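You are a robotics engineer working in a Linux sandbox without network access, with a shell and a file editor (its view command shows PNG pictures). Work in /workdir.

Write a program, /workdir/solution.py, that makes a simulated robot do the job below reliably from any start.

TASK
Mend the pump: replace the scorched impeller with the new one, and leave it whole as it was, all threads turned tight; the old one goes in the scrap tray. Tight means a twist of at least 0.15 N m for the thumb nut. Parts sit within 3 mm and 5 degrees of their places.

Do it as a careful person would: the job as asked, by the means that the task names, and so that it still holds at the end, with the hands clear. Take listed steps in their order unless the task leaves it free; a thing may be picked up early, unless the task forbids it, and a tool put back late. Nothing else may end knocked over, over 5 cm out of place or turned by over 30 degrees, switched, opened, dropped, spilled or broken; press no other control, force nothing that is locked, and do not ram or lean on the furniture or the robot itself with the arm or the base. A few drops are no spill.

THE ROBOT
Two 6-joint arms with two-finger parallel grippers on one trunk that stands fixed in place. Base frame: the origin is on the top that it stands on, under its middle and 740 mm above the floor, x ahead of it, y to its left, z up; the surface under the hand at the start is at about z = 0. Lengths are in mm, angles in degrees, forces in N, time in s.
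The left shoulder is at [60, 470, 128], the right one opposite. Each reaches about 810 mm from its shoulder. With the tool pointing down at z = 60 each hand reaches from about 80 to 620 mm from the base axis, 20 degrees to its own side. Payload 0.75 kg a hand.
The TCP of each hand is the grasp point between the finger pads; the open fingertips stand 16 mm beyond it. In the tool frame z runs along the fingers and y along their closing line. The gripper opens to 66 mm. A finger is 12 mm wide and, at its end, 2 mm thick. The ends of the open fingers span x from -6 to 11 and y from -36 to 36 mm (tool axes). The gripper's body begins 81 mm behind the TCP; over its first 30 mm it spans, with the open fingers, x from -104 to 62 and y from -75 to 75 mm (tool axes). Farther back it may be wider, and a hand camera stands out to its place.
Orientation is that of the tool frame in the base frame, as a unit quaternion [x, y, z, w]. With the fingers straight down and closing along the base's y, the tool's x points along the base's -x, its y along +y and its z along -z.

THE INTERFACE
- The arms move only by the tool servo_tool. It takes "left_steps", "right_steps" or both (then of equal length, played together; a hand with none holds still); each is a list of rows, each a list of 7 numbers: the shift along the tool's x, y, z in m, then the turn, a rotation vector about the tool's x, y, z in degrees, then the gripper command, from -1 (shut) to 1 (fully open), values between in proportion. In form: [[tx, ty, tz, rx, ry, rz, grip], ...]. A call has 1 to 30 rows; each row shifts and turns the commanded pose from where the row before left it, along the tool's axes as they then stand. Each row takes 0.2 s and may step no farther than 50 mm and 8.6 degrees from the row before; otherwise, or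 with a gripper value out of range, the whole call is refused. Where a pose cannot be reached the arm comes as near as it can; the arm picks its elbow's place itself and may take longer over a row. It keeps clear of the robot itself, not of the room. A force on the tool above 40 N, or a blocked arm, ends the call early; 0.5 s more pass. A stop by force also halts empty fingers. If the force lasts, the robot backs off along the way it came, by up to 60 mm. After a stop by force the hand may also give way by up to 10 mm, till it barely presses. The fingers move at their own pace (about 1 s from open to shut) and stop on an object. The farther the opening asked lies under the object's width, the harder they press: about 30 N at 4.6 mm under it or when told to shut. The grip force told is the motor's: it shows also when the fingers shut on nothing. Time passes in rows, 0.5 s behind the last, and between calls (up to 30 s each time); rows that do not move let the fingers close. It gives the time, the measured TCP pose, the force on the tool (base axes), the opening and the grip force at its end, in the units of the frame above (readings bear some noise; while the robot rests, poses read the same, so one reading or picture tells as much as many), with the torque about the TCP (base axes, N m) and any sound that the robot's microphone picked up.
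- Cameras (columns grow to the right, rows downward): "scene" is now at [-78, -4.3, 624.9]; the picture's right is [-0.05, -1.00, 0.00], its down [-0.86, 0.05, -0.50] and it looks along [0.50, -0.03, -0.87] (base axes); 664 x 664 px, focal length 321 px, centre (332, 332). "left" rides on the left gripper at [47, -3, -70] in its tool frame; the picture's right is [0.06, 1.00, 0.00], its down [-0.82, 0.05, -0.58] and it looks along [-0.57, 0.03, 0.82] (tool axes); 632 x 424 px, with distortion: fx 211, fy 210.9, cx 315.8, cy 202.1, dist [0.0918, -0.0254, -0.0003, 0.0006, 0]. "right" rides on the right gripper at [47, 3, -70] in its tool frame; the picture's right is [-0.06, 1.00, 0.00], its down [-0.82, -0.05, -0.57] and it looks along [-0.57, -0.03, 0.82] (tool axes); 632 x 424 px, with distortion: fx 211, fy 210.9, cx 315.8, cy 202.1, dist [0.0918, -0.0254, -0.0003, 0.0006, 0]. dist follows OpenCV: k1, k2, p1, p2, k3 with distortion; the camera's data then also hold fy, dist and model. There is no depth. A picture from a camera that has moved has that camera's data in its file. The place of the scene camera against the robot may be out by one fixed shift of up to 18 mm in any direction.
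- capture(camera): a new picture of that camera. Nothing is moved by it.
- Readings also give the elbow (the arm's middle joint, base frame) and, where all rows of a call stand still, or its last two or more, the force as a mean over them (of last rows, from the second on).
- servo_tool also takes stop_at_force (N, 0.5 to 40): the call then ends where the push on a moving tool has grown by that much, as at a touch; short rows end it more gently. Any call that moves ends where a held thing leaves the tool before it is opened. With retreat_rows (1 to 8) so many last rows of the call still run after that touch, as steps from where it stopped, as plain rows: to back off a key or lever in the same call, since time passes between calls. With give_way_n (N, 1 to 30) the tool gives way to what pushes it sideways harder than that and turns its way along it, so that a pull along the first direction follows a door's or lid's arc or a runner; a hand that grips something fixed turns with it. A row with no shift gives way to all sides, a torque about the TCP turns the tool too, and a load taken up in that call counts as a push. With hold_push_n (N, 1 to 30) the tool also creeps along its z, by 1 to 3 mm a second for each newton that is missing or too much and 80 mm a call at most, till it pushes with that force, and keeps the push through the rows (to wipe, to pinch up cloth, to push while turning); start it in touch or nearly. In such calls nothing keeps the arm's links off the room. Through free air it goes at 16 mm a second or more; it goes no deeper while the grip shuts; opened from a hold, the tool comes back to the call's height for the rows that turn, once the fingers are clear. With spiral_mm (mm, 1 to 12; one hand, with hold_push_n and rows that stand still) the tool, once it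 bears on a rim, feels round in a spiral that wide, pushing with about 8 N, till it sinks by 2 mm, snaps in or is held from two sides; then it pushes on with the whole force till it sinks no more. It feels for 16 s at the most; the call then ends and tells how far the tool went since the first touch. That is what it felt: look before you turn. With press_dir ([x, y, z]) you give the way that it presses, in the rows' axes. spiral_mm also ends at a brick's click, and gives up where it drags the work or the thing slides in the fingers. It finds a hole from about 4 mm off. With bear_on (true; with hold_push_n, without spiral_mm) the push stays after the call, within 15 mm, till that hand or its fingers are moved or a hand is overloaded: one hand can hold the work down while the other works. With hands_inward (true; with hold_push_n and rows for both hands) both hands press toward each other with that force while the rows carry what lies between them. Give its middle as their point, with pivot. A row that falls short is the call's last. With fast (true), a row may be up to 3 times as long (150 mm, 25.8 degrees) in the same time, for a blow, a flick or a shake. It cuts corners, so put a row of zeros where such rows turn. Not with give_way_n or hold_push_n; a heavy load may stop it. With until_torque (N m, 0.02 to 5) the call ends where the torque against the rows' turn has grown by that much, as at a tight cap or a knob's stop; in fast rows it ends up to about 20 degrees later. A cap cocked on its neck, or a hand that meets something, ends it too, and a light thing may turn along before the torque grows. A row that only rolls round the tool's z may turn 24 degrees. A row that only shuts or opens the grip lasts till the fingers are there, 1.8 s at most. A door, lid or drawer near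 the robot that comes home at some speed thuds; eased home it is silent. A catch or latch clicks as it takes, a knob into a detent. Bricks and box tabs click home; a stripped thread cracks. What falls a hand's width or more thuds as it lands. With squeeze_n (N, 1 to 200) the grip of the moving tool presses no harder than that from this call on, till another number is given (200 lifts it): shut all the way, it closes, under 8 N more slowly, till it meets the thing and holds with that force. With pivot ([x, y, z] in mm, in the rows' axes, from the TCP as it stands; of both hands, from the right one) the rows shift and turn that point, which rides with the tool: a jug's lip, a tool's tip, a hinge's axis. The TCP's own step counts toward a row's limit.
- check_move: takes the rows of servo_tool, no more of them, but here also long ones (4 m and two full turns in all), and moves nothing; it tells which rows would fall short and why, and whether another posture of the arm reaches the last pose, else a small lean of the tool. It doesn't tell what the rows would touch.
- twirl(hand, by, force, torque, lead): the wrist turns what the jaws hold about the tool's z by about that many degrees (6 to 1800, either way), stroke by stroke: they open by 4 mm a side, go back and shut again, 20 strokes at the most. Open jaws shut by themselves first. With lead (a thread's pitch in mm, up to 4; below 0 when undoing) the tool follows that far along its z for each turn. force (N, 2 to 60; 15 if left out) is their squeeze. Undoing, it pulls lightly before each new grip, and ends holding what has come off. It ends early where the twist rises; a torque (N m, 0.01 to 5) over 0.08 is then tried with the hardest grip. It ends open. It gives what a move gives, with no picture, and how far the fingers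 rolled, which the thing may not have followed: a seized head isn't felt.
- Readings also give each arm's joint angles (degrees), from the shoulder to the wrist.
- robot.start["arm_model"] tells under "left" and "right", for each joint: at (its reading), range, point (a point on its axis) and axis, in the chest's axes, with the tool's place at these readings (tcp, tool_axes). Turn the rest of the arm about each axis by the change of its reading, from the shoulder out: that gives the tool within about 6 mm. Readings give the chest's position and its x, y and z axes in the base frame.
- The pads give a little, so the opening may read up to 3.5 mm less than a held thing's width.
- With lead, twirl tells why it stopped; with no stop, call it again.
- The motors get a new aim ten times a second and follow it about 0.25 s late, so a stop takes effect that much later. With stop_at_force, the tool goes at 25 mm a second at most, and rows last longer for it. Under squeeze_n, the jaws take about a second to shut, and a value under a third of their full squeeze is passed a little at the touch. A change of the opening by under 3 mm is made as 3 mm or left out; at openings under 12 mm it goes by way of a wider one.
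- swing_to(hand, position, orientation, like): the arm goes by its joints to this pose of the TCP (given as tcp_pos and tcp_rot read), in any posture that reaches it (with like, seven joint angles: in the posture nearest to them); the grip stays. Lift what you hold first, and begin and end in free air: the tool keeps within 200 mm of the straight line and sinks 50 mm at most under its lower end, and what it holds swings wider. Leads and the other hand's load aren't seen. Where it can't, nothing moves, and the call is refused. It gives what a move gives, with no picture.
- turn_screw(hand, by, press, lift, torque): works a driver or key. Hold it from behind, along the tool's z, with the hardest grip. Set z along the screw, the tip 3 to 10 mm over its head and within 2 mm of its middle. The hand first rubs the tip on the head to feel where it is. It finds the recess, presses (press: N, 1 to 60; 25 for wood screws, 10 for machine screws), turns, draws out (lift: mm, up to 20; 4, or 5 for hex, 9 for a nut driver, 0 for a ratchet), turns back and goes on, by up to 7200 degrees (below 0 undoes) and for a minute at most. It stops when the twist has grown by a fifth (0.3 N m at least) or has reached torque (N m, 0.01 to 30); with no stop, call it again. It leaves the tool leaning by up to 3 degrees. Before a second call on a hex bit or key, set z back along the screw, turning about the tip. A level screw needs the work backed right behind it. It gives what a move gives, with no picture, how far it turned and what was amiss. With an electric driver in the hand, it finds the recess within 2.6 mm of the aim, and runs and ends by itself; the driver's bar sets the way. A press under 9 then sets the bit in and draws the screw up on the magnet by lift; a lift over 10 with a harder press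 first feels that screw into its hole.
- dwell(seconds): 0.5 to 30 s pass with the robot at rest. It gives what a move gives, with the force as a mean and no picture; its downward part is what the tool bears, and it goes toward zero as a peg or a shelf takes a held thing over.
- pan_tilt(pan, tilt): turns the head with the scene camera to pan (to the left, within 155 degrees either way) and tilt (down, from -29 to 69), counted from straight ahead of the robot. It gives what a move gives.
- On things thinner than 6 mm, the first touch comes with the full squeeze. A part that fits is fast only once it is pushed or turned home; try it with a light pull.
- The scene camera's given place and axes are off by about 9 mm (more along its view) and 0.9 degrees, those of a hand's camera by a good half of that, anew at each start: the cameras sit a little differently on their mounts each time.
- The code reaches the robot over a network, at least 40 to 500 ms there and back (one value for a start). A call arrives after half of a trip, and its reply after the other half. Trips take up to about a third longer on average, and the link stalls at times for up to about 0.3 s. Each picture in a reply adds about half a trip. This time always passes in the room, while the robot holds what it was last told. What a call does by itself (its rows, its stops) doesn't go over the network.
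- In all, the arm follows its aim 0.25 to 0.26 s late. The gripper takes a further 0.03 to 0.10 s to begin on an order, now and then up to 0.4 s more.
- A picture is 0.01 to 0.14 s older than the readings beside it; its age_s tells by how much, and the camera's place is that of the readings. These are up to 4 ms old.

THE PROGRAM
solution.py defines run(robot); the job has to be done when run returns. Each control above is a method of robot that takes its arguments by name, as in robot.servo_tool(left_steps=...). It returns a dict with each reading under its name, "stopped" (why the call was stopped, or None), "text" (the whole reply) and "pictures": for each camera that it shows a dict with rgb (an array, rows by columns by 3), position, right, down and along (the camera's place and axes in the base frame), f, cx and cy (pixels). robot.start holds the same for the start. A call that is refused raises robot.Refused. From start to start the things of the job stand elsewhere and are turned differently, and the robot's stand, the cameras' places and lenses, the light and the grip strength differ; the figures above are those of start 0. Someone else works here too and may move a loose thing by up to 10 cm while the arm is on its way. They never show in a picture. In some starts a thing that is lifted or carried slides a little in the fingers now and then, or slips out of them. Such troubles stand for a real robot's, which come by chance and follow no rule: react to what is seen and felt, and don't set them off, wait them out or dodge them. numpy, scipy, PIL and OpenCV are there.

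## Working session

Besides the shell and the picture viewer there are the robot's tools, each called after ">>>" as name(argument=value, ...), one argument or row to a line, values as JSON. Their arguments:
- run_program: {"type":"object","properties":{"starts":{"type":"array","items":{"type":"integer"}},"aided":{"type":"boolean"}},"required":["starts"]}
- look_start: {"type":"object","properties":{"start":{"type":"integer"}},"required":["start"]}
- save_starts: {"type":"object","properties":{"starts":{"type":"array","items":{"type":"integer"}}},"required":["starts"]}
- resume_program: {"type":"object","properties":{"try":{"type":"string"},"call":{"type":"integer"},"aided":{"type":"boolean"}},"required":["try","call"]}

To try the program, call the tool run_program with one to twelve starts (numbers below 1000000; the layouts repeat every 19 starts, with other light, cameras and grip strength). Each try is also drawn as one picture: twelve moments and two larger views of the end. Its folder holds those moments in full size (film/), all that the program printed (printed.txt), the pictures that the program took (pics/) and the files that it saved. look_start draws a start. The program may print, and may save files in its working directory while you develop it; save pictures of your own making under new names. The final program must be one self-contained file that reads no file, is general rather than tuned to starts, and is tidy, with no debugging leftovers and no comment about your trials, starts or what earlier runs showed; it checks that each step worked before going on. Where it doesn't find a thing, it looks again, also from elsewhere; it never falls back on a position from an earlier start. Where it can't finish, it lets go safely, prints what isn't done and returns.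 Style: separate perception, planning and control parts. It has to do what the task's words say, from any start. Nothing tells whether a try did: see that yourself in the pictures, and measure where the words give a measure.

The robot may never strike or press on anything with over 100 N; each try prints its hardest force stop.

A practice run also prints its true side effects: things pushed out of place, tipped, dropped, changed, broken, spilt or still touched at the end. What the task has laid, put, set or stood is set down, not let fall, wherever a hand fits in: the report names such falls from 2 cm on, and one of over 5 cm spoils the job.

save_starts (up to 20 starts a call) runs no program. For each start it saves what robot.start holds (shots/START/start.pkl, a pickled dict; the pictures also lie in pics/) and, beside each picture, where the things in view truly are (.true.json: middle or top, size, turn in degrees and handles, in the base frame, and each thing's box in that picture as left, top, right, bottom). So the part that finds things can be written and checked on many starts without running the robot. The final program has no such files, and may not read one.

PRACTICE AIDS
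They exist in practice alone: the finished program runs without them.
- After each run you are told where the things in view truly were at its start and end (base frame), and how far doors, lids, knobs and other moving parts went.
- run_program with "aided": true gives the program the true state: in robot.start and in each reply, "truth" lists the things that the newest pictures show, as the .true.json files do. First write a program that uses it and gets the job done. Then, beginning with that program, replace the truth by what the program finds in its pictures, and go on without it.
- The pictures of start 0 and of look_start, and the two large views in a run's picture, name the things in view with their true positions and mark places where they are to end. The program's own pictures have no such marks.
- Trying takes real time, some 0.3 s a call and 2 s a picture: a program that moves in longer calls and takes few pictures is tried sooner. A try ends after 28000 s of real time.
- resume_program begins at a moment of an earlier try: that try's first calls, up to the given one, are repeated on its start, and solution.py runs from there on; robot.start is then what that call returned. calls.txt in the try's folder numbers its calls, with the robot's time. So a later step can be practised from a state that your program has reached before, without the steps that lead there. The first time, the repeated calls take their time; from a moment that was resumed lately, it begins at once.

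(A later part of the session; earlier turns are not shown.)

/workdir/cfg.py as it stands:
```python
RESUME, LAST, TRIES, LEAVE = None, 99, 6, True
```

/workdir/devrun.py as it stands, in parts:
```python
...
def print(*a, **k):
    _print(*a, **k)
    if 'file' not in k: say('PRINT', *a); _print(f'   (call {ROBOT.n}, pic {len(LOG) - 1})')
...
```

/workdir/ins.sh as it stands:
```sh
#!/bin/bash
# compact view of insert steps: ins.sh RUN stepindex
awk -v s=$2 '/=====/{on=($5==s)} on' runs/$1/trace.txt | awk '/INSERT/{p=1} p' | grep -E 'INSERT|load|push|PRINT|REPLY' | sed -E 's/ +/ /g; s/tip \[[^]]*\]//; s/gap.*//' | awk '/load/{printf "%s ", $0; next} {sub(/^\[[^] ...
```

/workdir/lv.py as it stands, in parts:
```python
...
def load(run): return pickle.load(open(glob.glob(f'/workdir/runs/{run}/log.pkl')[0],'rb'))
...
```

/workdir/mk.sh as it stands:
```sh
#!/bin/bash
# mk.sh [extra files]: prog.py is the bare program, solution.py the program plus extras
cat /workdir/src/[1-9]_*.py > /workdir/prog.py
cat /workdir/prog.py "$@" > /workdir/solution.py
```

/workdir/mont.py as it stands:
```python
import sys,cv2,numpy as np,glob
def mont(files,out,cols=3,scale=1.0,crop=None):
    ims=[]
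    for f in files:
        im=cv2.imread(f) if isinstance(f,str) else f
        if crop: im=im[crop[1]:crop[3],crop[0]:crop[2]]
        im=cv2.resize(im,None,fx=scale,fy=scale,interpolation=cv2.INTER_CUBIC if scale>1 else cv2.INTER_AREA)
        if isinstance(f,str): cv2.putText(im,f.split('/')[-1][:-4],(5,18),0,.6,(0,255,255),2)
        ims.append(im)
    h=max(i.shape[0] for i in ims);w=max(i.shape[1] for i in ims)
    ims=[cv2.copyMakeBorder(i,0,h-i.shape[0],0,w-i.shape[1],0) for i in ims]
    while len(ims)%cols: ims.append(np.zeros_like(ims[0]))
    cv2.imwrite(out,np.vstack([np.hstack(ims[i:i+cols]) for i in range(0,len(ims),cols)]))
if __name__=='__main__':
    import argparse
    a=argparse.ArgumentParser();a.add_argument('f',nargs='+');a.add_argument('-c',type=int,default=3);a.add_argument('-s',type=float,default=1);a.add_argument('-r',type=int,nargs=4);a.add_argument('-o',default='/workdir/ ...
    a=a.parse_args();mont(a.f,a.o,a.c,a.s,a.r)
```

>>> resume_program(
  try="026_start60",
  call=652,
  aided=true,
)

```text
start 60: the program ran to its end; ended at 1280 s after 173 calls; force stops 0; side effects: none; picture: runs/035_start60/film.png
truly, at the start (base frame, mm): pump housing middle [273.0, -130.0, 113.0], turned -90.0 degrees; new impeller middle [158.0, -56.0, 13.0], turned -51.0 degrees; thumb nut middle [327.0, -130.0, 118.0], turned -90.0 degrees; thumb nut middle [259.0, -86.0, 118.0], turned -90.0 degrees; thumb nut middle [259.0, -173.0, 118.0], turned -90.0 degrees; pump scrap top [281.0, -345.0, 15.0], turned -90.0 degrees; scrap tray middle [281.0, -345.0, 25.0], turned -90.0 degrees; pump motor middle [280.0, -130.0, 67.0], turned -90.0 degrees; pump leaflet middle [611.0, -400.0, 133.0], turned -90.0 degrees; pump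 job board middle [341.0, -130.0, 17.0], turned -90.0 degrees
truly, at the end (base frame, mm): pump housing middle [272.0, -131.0, 113.0], turned -90.0 degrees; thumb nut middle [326.0, -132.0, 118.0], turned -24.0 degrees; thumb nut middle [258.0, -88.0, 118.0], turned -106.0 degrees; thumb nut middle [258.0, -175.0, 118.0], turned 31.0 degrees; scorched impeller middle [286.0, -347.0, 24.0], turned -90.0 degrees; pump scrap top [281.0, -344.0, 15.0], turned -90.0 degrees; pump motor middle [279.0, -132.0, 67.0], turned -90.0 degrees; pump job board middle [341.0, -129.0, 17.0], turned -90.0 degrees; scrap tray middle [281.0, -344.0, 25.0], turned -90.0 degrees; pump leaflet middle [611.0, -400.0, 133.0], turned -90.0 degrees
RESUMING 026_start60 10
10 tighten nut 3 call 652 | the thumb nut slipped out of the fingers; trying again
   (call 686, pic 5)
DONE 1279.8 259
   (call 825, pic 44)
```

```bash
cd /workdir && grep -n "find thumb\|PRINT\|=====\|PICK\|PARK\|SET_D\|SEARCH\|INSERT\|INJECT\|REPLY" runs/034_start62/trace.txt | cut -c1-150 | head -30; ./ins.sh 034_start62 8 | cut -c1-170 | head -90
```

```text
1:[758 t0 p-1] ===== 8 tighten nut 1 
2:[758 t0 p-1] PICK_UP
8:[761 t1116 p0]     find thumb nut 0.95 57 [429.5   62.35  13.34  -0.19  -0.11  70.32]
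13:[763 t1120 p1]     find thumb nut 0.94 68 [428.6   66.33  10.32   0.    -0.04  64.92]
29:[784 t1145 p5] INSERT
157:[871 t1315 p33] REPLY stopped in row 7 (left hand): the torque grew by the amount asked; the commanded pose is now the measured one ['stopped in r
170:[881 t1328 p34] PRINT DONE 1327.7 219
 INSERT
[786 t1149 p6] load [ 46.58 2.72 141.23] tilt 1.3 err [-1. 0.8 0.2] [792 t1155 p7] load [ 47.65 -0. 142.32] tilt 1.3 err [-0.9 1.1 0.3] [794 t1158 p8] load [ 47.53 0.48 1
[796 t1160 p9] load [ 48.02 -0.05 130.32] tilt 0.6 err [-0.7 1.2 -0.7]  push [-0.01 -0.22 -3. ] [-0. -0. -0.] l  F[ 2.6 -6.1 0.7] 
[798 t1162 p10] load [ 47.87 -0.01 127.8 ] tilt 0.3 err [-0.9 1.2 -0.2]  push [ 0.07 -0.44 -3. ] [-0. -0. -0.] l  F[ 2.8 -5.2 0.9] 
[800 t1163 p11] load [ 48.08 -0.57 126.15] tilt 0.4 err [-0.7 0.6 -0.8]  push [-0.04 0.2 -3. ] [-0. -0. -0.] l  F[ 4.1 -5.6 0.8] 
[802 t1165 p12] load [ 47.26 0.52 119.86] tilt 0.1 err [-0.5 0.7 -0.1]  push [ 0.37 -0.49 -3. ] [-0. -0. -0.] l  F[ 2.8 -4. 1.5] 
[804 t1167 p13] load [ 47.68 -0.27 119.97] tilt 0.6 err [-0.1 1. -0. ]  push [ 0.16 0.13 -3. ] [-0. -0. -0.] l  F[ 3.1 -4.7 2.6] 
[806 t1168 p14] load [ 47.81 -0.12 117.6 ] tilt 0.9 err [ 0. 1.1 -0.4]  push [ 0.03 -0.51 -3. ] [-0. 0.06 -0. ] l  F[ 4.4 -2.2 -4.6] 
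[808 t1170 p15] load [ 47.43 0.32 115.52] tilt 1.2 err [-1.2 0.6 -0.5]  push [ 0.42 0. -3. ] [ 0.03 -0.17 -0. ] l  F[ 2. -2.5 5. ] 
[810 t1172 p16] load [ 47.38 0.3 115.65] tilt 1.3 err [-1.2 0.5 -0.3]  REPLY stopped in row 7 (left hand): the torque grew by the amount asked; the commanded pose is now 
 PRINT DONE 1327.7 219
```

```bash
cd /workdir && for r in 033_start61 035_start60; do grep -n "find thumb\|PRINT\|=====\|PICK\|PARK\|SET_D\|SEARCH\|INSERT\|INJECT\|REPLY" runs/$r/trace.txt | cut -c1-130 | head -40; done
```

```text
1:[491 t0 p-1] ===== 8 tighten nut 1 
2:[491 t0 p-1] PICK_UP
8:[494 t748 p0]     find thumb nut 0.96 69 [423.36  54.4   11.21   0.    -0.14  52.38]
24:[511 t765 p4] INSERT
25:[512 t768 p4] REPLY stopped in row 7 (left hand): the held thing left the tool; the commanded pose is now the measured one ['he
26:[512 t768 p4] PRINT the thumb nut slipped out of the fingers; trying again
30:[515 t773 p4] PICK_UP
36:[518 t778 p5]     find thumb nut 0.97 69 [364.38  35.15  10.77  -0.2   -0.25  40.17]
41:[521 t790 p6]     find thumb nut 0.85 61 [ 364.55   34.93   12.67   -0.29   -0.53 -175.37]
46:[523 t795 p7]     find thumb nut 0.76 55 [364.69  35.05  12.81  -0.11   0.33 137.26]
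60:[534 t808 p10] INSERT
189:[614 t952 p39] REPLY stopped in row 5 (left hand): the torque grew by the amount asked; the commanded pose is now the measured
203:[625 t963 p40] PRINT DONE 963.1 222
1:[652 t0 p-1] ===== 10 tighten nut 3 
2:[652 t0 p-1] PICK_UP
7:[654 t1020 p0]     find thumb nut 0.97 70 [319.35  19.91  11.38   0.23   0.25  65.38]
26:[683 t1048 p5] INSERT
28:[684 t1052 p5] INJECT ('drop', 10, 0.8) [ 270.37 -140.36  161.46]
30:[686 t1054 p5] PRINT the thumb nut slipped out of the fingers; trying again
34:[689 t1060 p5] PICK_UP
39:[692 t1064 p6]     find thumb nut 0.8 72 [ 132.59 -108.91   14.08  100.08   41.92 -100.68]
44:[694 t1070 p7]     find thumb nut 0.57 39 [ 109.74 -108.5    17.74   80.28   53.38  -89.88]
49:[696 t1074 p8]     find thumb nut 0.58 42 [ 116.06 -117.96   16.07  106.06   15.94 -128.15]
62:[713 t1092 p12] PARK
67:[716 t1101 p13] SET_DOWN
79:[728 t1114 p14]     find thumb nut 1.0 60 [ 379.38 -231.55    8.38    0.3     0.28   34.09]
80:[728 t1114 p14] PICK_UP
85:[730 t1117 p15]     find thumb nut 0.94 67 [ 383.72 -228.97   10.62    0.03    0.36   37.65]
98:[746 t1135 p18] INSERT
212:[819 t1273 p43] REPLY stopped in row 4 (right hand): the torque grew by the amount asked; the commanded pose is now the measur
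221:[825 t1280 p44] PRINT DONE 1279.8 259
```

```bash
cd /workdir && sed -n 60,170p runs/034_start62/trace.txt | cut -c1-175; python - <<'E'
import lv
L=lv.load('034_start62')
for i,l in enumerate(L):
    print(i,[(t['name'][-7:],t['centre'],t['yaw']) for t in l['truth'] if 'motor' in t['name']])
E
```

```text
[804 t1167 p13]     pump 0 0.69 187 [-0.11 -0.32 -0.01 -0.05  0.01  0.  ]
[804 t1167 p13]   load [ 47.68  -0.27 119.97] tilt 0.6 err [-0.1  1.  -0. ]
[805 t1168 p13]   push [ 0.16  0.13 -3.  ] [-0. -0. -0.] l tip [330.39  31.83 123.08] F[ 3.1 -4.7  2.6] gap 21.8
[806 t1168 p14]     track thumb nut 0.96 46 [ 0.09  0.08 -0.12  0.   -0.24  0.  ]
[806 t1168 p14]     pump 0 0.69 181 [-0.06  0.3   0.08  0.04  0.03 -0.04]
[806 t1168 p14]   load [ 47.81  -0.12 117.6 ] tilt 0.9 err [ 0.   1.1 -0.4]
[807 t1170 p14]   push [ 0.03 -0.51 -3.  ] [-0.    0.06 -0.  ] l tip [330.29  31.77 121.01] F[ 4.4 -2.2 -4.6] gap 22.0
[808 t1170 p15]     track thumb nut 0.94 45 [-0.37 -0.09  0.14 -0.11  1.81 -0.02]
[808 t1170 p15]     pump 0 0.68 175 [-0.2  -0.33  0.26 -0.02  0.06 -0.17]
[808 t1170 p15]   load [ 47.43   0.32 115.52] tilt 1.2 err [-1.2  0.6 -0.5]
[809 t1172 p15]   push [ 0.42  0.   -3.  ] [ 0.03 -0.17 -0.  ] l tip [330.52  32.2  120.49] F[ 2.  -2.5  5. ] gap 22.0
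[810 t1172 p16]     track thumb nut 0.94 45 [-0.1  -0.02  0.14  0.08  0.29 -0.  ]
[810 t1172 p16]     pump 0 0.7 180 [ 0.12  0.06 -0.3   0.05  0.    0.06]
[810 t1172 p16]   load [ 47.38   0.3  115.65] tilt 1.3 err [-1.2  0.5 -0.3]
[811 t1176 p16]   roll 12 (0, 32) True twist -0.02 l tip [330.66  31.92 119.99] F[ 2.8 -4.2  0.5] gap 31.9
[813 t1177 p17]     pump 0 0.69 179 [ 0.27  0.1  -0.26  0.03 -0.12  0.08]
[813 t1177 p17]     track thumb nut 0.89 64 [-0.46  0.33 -0.58 -0.04  0.9  -0.  ]
[813 t1177 p17]   nut height 4.22
[817 t1182 p17]   settle 4 [-0.3   0.24 -0.47 -0.69 -0.36  0.15] [ 0.9 -0.4  0.8]
[819 t1190 p17]   roll 24 (0, 32) True twist -0.02 l tip [330.66  30.95 122.34] F[ 0.  -0.7  1. ] gap 31.7
[820 t1190 p18]     pump 0 0.71 194 [ 0.41  0.11  0.35 -0.05 -0.14 -0.25]
[820 t1190 p18]     track thumb nut 0.94 68 [-0.49  0.38 -0.4  -0.28  0.78  0.  ]
[820 t1190 p18]   nut height 3.82
[821 t1192 p18]   settle 1 [ 0.32  0.01 -0.76 -0.23 -0.12  0.17] [-1.6  4.2 -0.3]
[823 t1200 p18]   roll 24 (0, 32) True twist 0.01 l tip [330.91  31.17 120.39] F[-1.5  2.9 -0.3] gap 31.7
[824 t1200 p19]     pump 0 0.69 181 [ 0.02  0.19  0.08  0.02  0.14 -0.16]
[824 t1200 p19]     track thumb nut 0.93 67 [-0.33  0.47 -0.58 -0.37  0.62  0.  ]
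[824 t1200 p19]   nut height 3.24
[825 t1207 p19]   roll 24 (0, 32) True twist 0.04 l tip [330.56  31.38 120.82] F[-0.7  1.3 -0.3] gap 31.5
[826 t1207 p20]     pump 0 0.69 184 [ 0.05 -0.08  0.11 -0.04  0.05 -0.41]
[826 t1207 p20]     track thumb nut 0.92 66 [-0.55  0.45 -0.18 -0.22  0.85  0.  ]
[826 t1207 p20]   nut height 3.06
[827 t1209 p20]   settle 1 [-0.69 -0.26 -0.13 -0.02 -0.06  0.  ] [-2.3  3.8 -1.4]
[829 t1217 p20]   roll 24 (0, 32) True twist -0.02 l tip [330.14  30.91 120.13] F[-1.4  1.9  0.2] gap 31.9
[830 t1217 p21]     pump 0 0.74 191 [-0.5  -0.29  0.06 -0.04  0.22 -0.19]
[830 t1217 p21]     track thumb nut 0.9 65 [-0.41  0.56 -0.4  -0.36  0.63  0.  ]
[830 t1217 p21]   nut height 2.66
[831 t1225 p21]   roll 24 (0, 32) True twist -0.02 l tip [330.23  31.52 118.95] F[-0.9  1.8 -0.9] gap 31.9
[832 t1225 p22]     pump 0 0.7 178 [ 0.19 -0.11 -0.02 -0.03 -0.02 -0.09]
[832 t1225 p22]     track thumb nut 0.92 66 [-0.44  0.45 -0.2  -0.03  0.62  0.  ]
[832 t1225 p22]   nut height 2.46
[833 t1232 p22]   roll 24 (0, 32) True twist -0.01 l tip [330.29  31.64 119.16] F[-0.1  0.8 -0.4] gap 31.9
[834 t1232 p23]     pump 0 0.68 172 [ 0.21  0.19  0.01  0.05 -0.09 -0.04]
[834 t1232 p23]     track thumb nut 0.88 63 [-0.31  0.53 -0.72 -0.19  0.43  0.  ]
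[834 t1232 p23]   nut height 1.74
[835 t1237 p23]   roll 14 (0, 0) True twist 0.0 l tip [330.09  32.13 118.86] F[-3.1  3.6  0.2] gap 21.6
[836 t1240 p23]   roll 6 (0, 32) True twist -0.01 l tip [329.77  31.91 119.18] F[-2.4  2.8 -0.8] gap 32.6
[837 t1240 p24]     pump 0 0.7 178 [ 0.2  -0.04 -0.07  0.01 -0.03  0.02]
[837 t1240 p24]     track thumb nut 0.89 64 [-0.42  0.52 -0.16  0.04  0.77  0.  ]
[837 t1240 p24]   nut height 1.58
[839 t1243 p24]   settle 2 [-0.5   0.3   1.06  0.25 -0.07 -0.19] [-3.6  3.6 -1. ]
[841 t1248 p24]   roll 14 (0, 0) True twist 0.06 l tip [330.18  32.   119.13] F[-1.   0.2  1.6] gap 21.8
[842 t1250 p24]   roll 6 (0, 32) True twist 0.03 l tip [331.    31.13 120.71] F[ 0.3 -1.2  0.6] gap 31.9
[843 t1250 p25]     pump 0 0.7 178 [ 0.34  0.02  0.11 -0.   -0.06 -0.16]
[843 t1250 p25]     track thumb nut 0.93 67 [-0.39  0.59 -0.32 -0.08  0.53  0.  ]
[843 t1250 p25]   nut height 1.26
[845 t1253 p25]   settle 2 [ 0.11  0.06 -0.2   0.33 -0.32  0.08] [ 1.5 -0.9  1.8]
[847 t1258 p25]   roll 14 (0, 0) True twist 0.05 l tip [330.22  31.88 116.55] F[-0.4 -0.1  2.3] gap 20.9
[848 t1260 p25]   roll 6 (0, 32) True twist -0.02 l tip [330.76  31.32 116.47] F[-1.4  2.6 -0.2] gap 31.9
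[849 t1260 p26]     pump 0 0.69 168 [-0.07  0.18 -0.1   0.05  0.02 -0.  ]
[849 t1260 p26]     track thumb nut 0.85 61 [-0.37  0.4  -0.11 -0.39  0.42  0.  ]
[849 t1260 p26]   nut height 1.15
[850 t1265 p26]   roll 14 (0, 0) True twist 0.04 l tip [330.41  32.04 115.98] F[-1.5  1.9  0.6] gap 21.8
[851 t1268 p26]   roll 6 (0, 32) True twist 0.0 l tip [330.59  31.14 117.  ] F[-2.2  2.9 -0.9] gap 31.7
[852 t1268 p27]     pump 0 0.69 170 [ 0.05  0.    0.17 -0.04  0.06 -0.33]
[852 t1268 p27]     track thumb nut 0.93 67 [-0.42  0.48 -0.18 -0.18  0.67  0.  ]
[852 t1268 p27]   nut height 0.97
[853 t1272 p27]   roll 14 (0, 0) True twist 0.01 l tip [329.95  32.36 115.96] F[-1.6  0.8  0.4] gap 21.8
[854 t1275 p27]   roll 6 (0, 32) True twist -0.04 l tip [330.19  31.37 116.97] F[ 0.8 -1.8  0.3] gap 31.7
[855 t1275 p28]     pump 0 0.68 166 [ 0.32 -0.09 -0.03 -0.03 -0.01 -0.06]
[855 t1275 p28]     track thumb nut 0.89 64 [-0.41  0.44 -0.17 -0.34  0.64  0.  ]
[855 t1275 p28]   nut height 0.79
[856 t1280 p28]   roll 14 (0, 0) True twist 0.03 l tip [329.75  32.23 116.49] F[-2.5  3.7  0.7] gap 20.9
[857 t1283 p28]   roll 6 (0, 32) True twist 0.0 l tip [329.75  31.38 116.59] F[ 0.6 -1.1  1.5] gap 31.9
[858 t1283 p29]     pump 0 0.67 163 [ 0.08  0.11  0.08  0.06 -0.05 -0.01]
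[858 t1283 p29]     track thumb nut 0.9 65 [-0.38  0.48 -0.35 -0.11  0.42  0.  ]
[858 t1283 p29]   nut height 0.44
[859 t1287 p29]   roll 14 (0, 0) True twist 0.04 l tip [329.8   32.43 116.06] F[-2.7  4.8  0.2] gap 21.8
[860 t1290 p29]   roll 6 (0, 32) True twist -0.03 l tip [330.15  31.98 116.19] F[-2.   2.7 -0.4] gap 31.9
[861 t1290 p30]     pump 0 0.65 157 [-0.03 -0.09 -0.08 -0.02  0.06 -0.01]
[861 t1290 p30]     track thumb nut 0.93 67 [-0.42  0.47 -0.04 -0.11  0.47  0.  ]
[861 t1290 p30]   nut height 0.4
[862 t1295 p30]   roll 14 (0, 0) True twist 0.02 l tip [329.56  32.89 116.  ] F[-2.9  6.5 -0.1] gap 20.9
[863 t1298 p30]   roll 6 (0, 32) True twist 0.0 l tip [330.    32.25 116.01] F[-2.1  1.6 -0.7] gap 31.9
[864 t1298 p31]     pump 0 0.69 166 [ 0.02  0.11 -0.02  0.02  0.04 -0.13]
[864 t1298 p31]     track thumb nut 0.88 63 [-0.42  0.49 -0.22 -0.2   0.66  0.  ]
[864 t1298 p31]   nut height 0.18
[865 t1303 p31]   roll 14 (0, 0) True twist 0.01 l tip [330.12  31.95 115.96] F[-1.3  1.3  0.2] gap 21.6
[866 t1305 p31]   roll 6 (0, 32) True twist -0.03 l tip [330.32  31.55 116.15] F[-0.4  0.3 -0.3] gap 32.6
[867 t1305 p32]     pump 0 0.66 161 [ 0.48 -0.21 -0.16 -0.04 -0.13  0.08]
[867 t1305 p32]     track thumb nut 0.88 63 [-0.39  0.5  -0.4  -0.09  0.68  0.  ]
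[867 t1305 p32]   nut height -0.22
[868 t1310 p32]   roll 14 (0, 0) True twist 0.04 l tip [329.88  32.19 116.  ] F[ 1.3 -1.9  2.5] gap 21.8
[869 t1312 p32]   roll 6 (0, 32) True twist -0.02 l tip [330.36  31.85 115.89] F[-0.1 -0.2 -0.8] gap 31.9
[870 t1312 p33]     pump 0 0.7 169 [-0.19  0.1   0.08  0.01  0.13 -0.28]
[870 t1312 p33]     track thumb nut 0.92 66 [-0.36  0.55 -0.12  0.02  0.37  0.  ]
[870 t1312 p33]   nut height -0.34
[871 t1315 p33] REPLY stopped in row 7 (left hand): the torque grew by the amount asked; the commanded pose is now the measured one ['stopped in row 7 (left hand): the torque 
[871 t1315 p33]   roll 14 (0, 0) False twist -0.2 l tip [330.34  32.1  115.83] F[-0.7  1.3  0. ] gap 20.9
[872 t1316 p33]   roll 1 (3, 0) True twist 0.19 l tip [330.32  32.21 115.82] F[ 1.2 -1.  -0.6] gap 20.9
[873 t1317 p33]   roll 1 (3, 0) True twist 0.19 l tip [330.32  32.13 115.71] F[ 1.1 -1.7  4.9] gap 20.9
[874 t1319 p33]   roll 1 (3, 0) True twist 0.25 l tip [330.43  32.13 115.7 ] F[ 1.  -2.3  5.7] gap 20.9
[875 t1320 p33]   roll 1 (3, 0) True twist 0.23 l tip [330.34  32.09 115.72] F[-0.4 -0.9  1.3] gap 20.9
[876 t1321 p33]   roll 1 (3, 0) True twist 0.28 l tip [330.35  32.02 115.71] F[-2.8  2.8  0. ] gap 20.9
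[877 t1322 p33]   roll 1 (3, 0) True twist 0.3 l tip [330.26  32.02 115.73] F[-3.   3.   1.1] gap 20.9
[879 t1324 p33]   roll 1 (0, 32) True twist 0.01 l tip [330.26  32.24 115.82] F[ 1.6 -2.4  0.4] gap 31.9
[880 t1324 p34]     pump 0 0.84 152 [-0.03 -0.04 -0.16  0.02  0.04  0.01]
[880 t1324 p34]     track thumb nut 0.93 67 [-0.06  0.45 -0.22 -0.15  0.29 -0.  ]
[880 t1324 p34]   nut height -0.56
[881 t1328 p34]   follow 9 l tip [330.11  32.2  160.59] F[-4.   4.5 -2.1] gap 31.9 err [-0.21  0.03  3.38] j [ 58.  38.  42.   1. 102.  53.]
[881 t1328 p34] PRINT DONE 1327.7 219
0 [('p motor', [279.0, 18.0, 67.0], -91.0)]
1 [('p motor', [279.0, 18.0, 67.0], -91.0)]
2 [('p motor', [279.0, 18.0, 67.0], -91.0)]
3 [('p motor', [279.0, 18.0, 67.0], -91.0)]
4 [('p motor', [279.0, 18.0, 67.0], -91.0)]
5 [('p motor', [279.0, 18.0, 67.0], -91.0)]
6 [('p motor', [279.0, 18.0, 67.0], -91.0)]
7 [('p motor', [279.0, 18.0, 67.0], -91.0)]
8 [('p motor', [279.0, 18.0, 67.0], -91.0)]
9 [('p motor', [279.0, 18.0, 67.0], -91.0)]
10 [('p motor', [279.0, 18.0, 67.0], -91.0)]
11 [('p motor', [279.0, 18.0, 67.0], -91.0)]
12 [('p motor', [279.0, 18.0, 67.0], -91.0)]
13 [('p motor', [279.0, 18.0, 67.0], -91.0)]
14 [('p motor', [279.0, 18.0, 67.0], -91.0)]
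15 [('p motor', [279.0, 17.0, 67.0], -91.0)]
16 [('p motor', [279.0, 17.0, 67.0], -91.0)]
17 [('p motor', [280.0, 17.0, 67.0], -91.0)]
18 [('p motor', [280.0, 17.0, 67.0], -91.0)]
19 [('p motor', [280.0, 18.0, 67.0], -92.0)]
20 [('p motor', [280.0, 18.0, 67.0], -92.0)]
21 [('p motor', [280.0, 18.0, 67.0], -92.0)]
22 [('p motor', [280.0, 18.0, 67.0], -92.0)]
23 [('p motor', [280.0, 18.0, 67.0], -92.0)]
24 [('p motor', [281.0, 18.0, 67.0], -92.0)]
25 [('p motor', [281.0, 18.0, 67.0], -92.0)]
26 [('p motor', [281.0, 18.0, 67.0], -92.0)]
27 [('p motor', [281.0, 18.0, 67.0], -93.0)]
28 [('p motor', [281.0, 18.0, 67.0], -93.0)]
29 [('p motor', [281.0, 18.0, 67.0], -93.0)]
30 [('p motor', [281.0, 18.0, 67.0], -93.0)]
31 [('p motor', [281.0, 18.0, 67.0], -93.0)]
32 [('p motor', [281.0, 18.0, 67.0], -93.0)]
33 [('p motor', [281.0, 18.0, 67.0], -93.0)]
34 [('p motor', [281.0, 18.0, 67.0], -93.0)]
```

View /workdir/runs/035_start60/film.png

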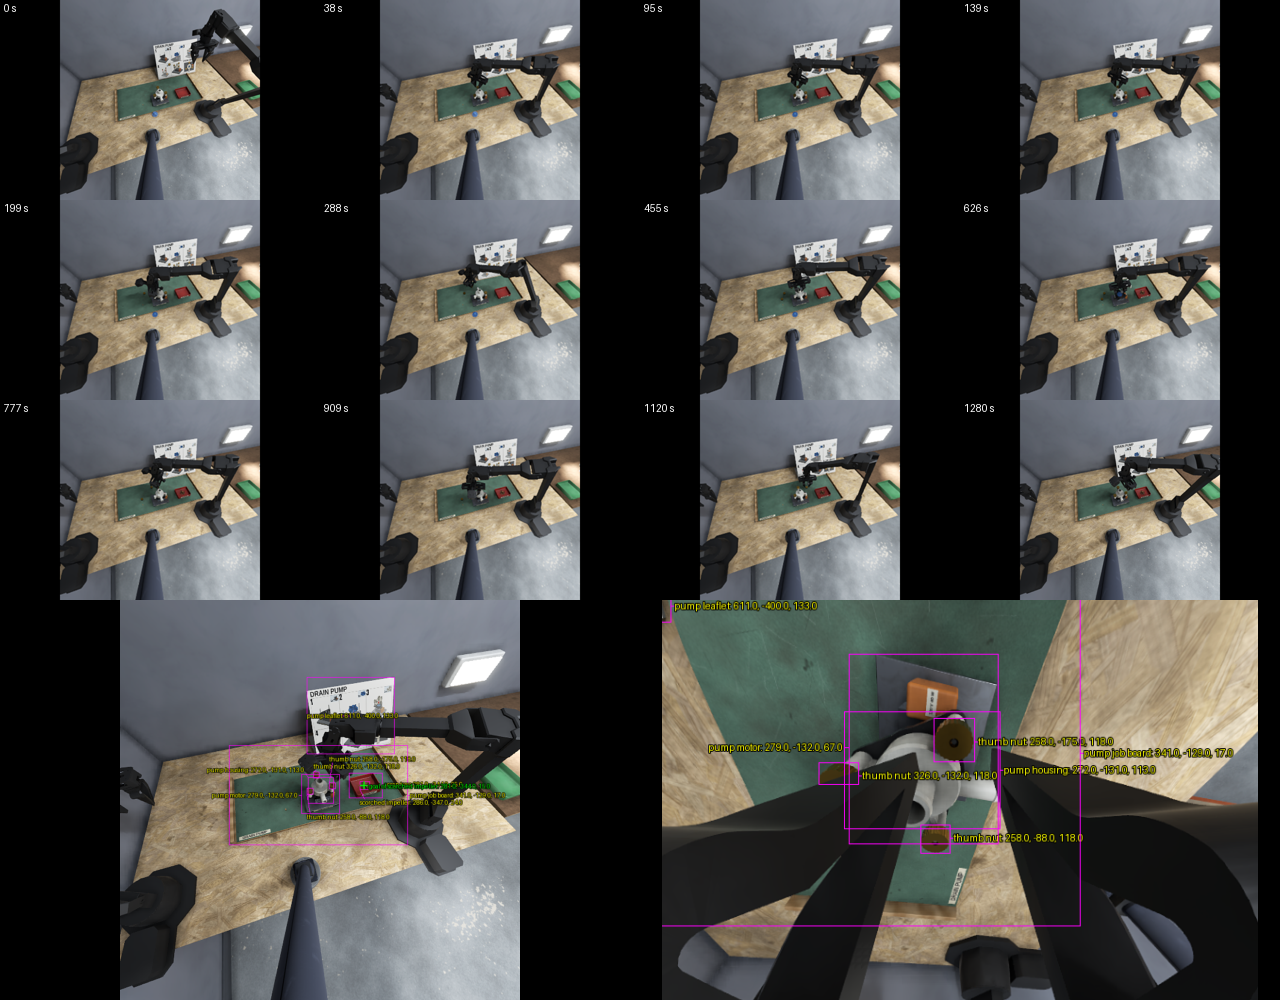

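```bash
cd /workdir && ls runs/035_start60 runs/035_start60/film; cat start0/pics/000_scene.json | head -c 1500; ls start0 start0/pics
```

```text
runs/035_start60:
calls.pkl
calls.txt
cp10.pkl
cp11.pkl
film
film.png
log.pkl
pics
printed.txt
solution.py
trace.txt

runs/035_start60/film:
00_0s.png
01_38s.png
02_95s.png
03_139s.png
04_199s.png
05_288s.png
06_455s.png
07_626s.png
08_777s.png
09_909s.png
10_1120s.png
11_1280s.png
{"position": [-78.0, -4.3, 624.9], "right": [-0.0527, -0.9986, 0.0], "down": [-0.8644, 0.0456, -0.5007], "along": [0.5, -0.0264, -0.8656], "f": 321.3, "cx": 332.0, "cy": 332.0, "age_s": 0.092}start0:
pics

start0/pics:
000_left.json
000_left.png
000_right.json
000_right.png
000_scene.json
000_scene.png
```

```bash
cd /workdir && cat > cfg_f.py <<'E'
FAULTS = [[('drop', 1, .6)], [('drop', 4, .7)], [('drop', 5, .5)], [('drop', 6, .5)], [('drop', 7, .5)], [('drop', 8, .6)], [('drop', 9, .4)],
          [('drop', 2, .4)], [('drop', 4, .4)], [('drop', 6, .8)], [('drop', 7, .8)], [('drop', 3, .8), ('drop', 5, .7)]]
E
rm -rf inj; mkdir inj; ./mk.sh devrun.py cfg.py xinj.py cfg_f.py; python -c "import ast;ast.parse(open('solution.py').read())"
```

```text
(no output)
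```

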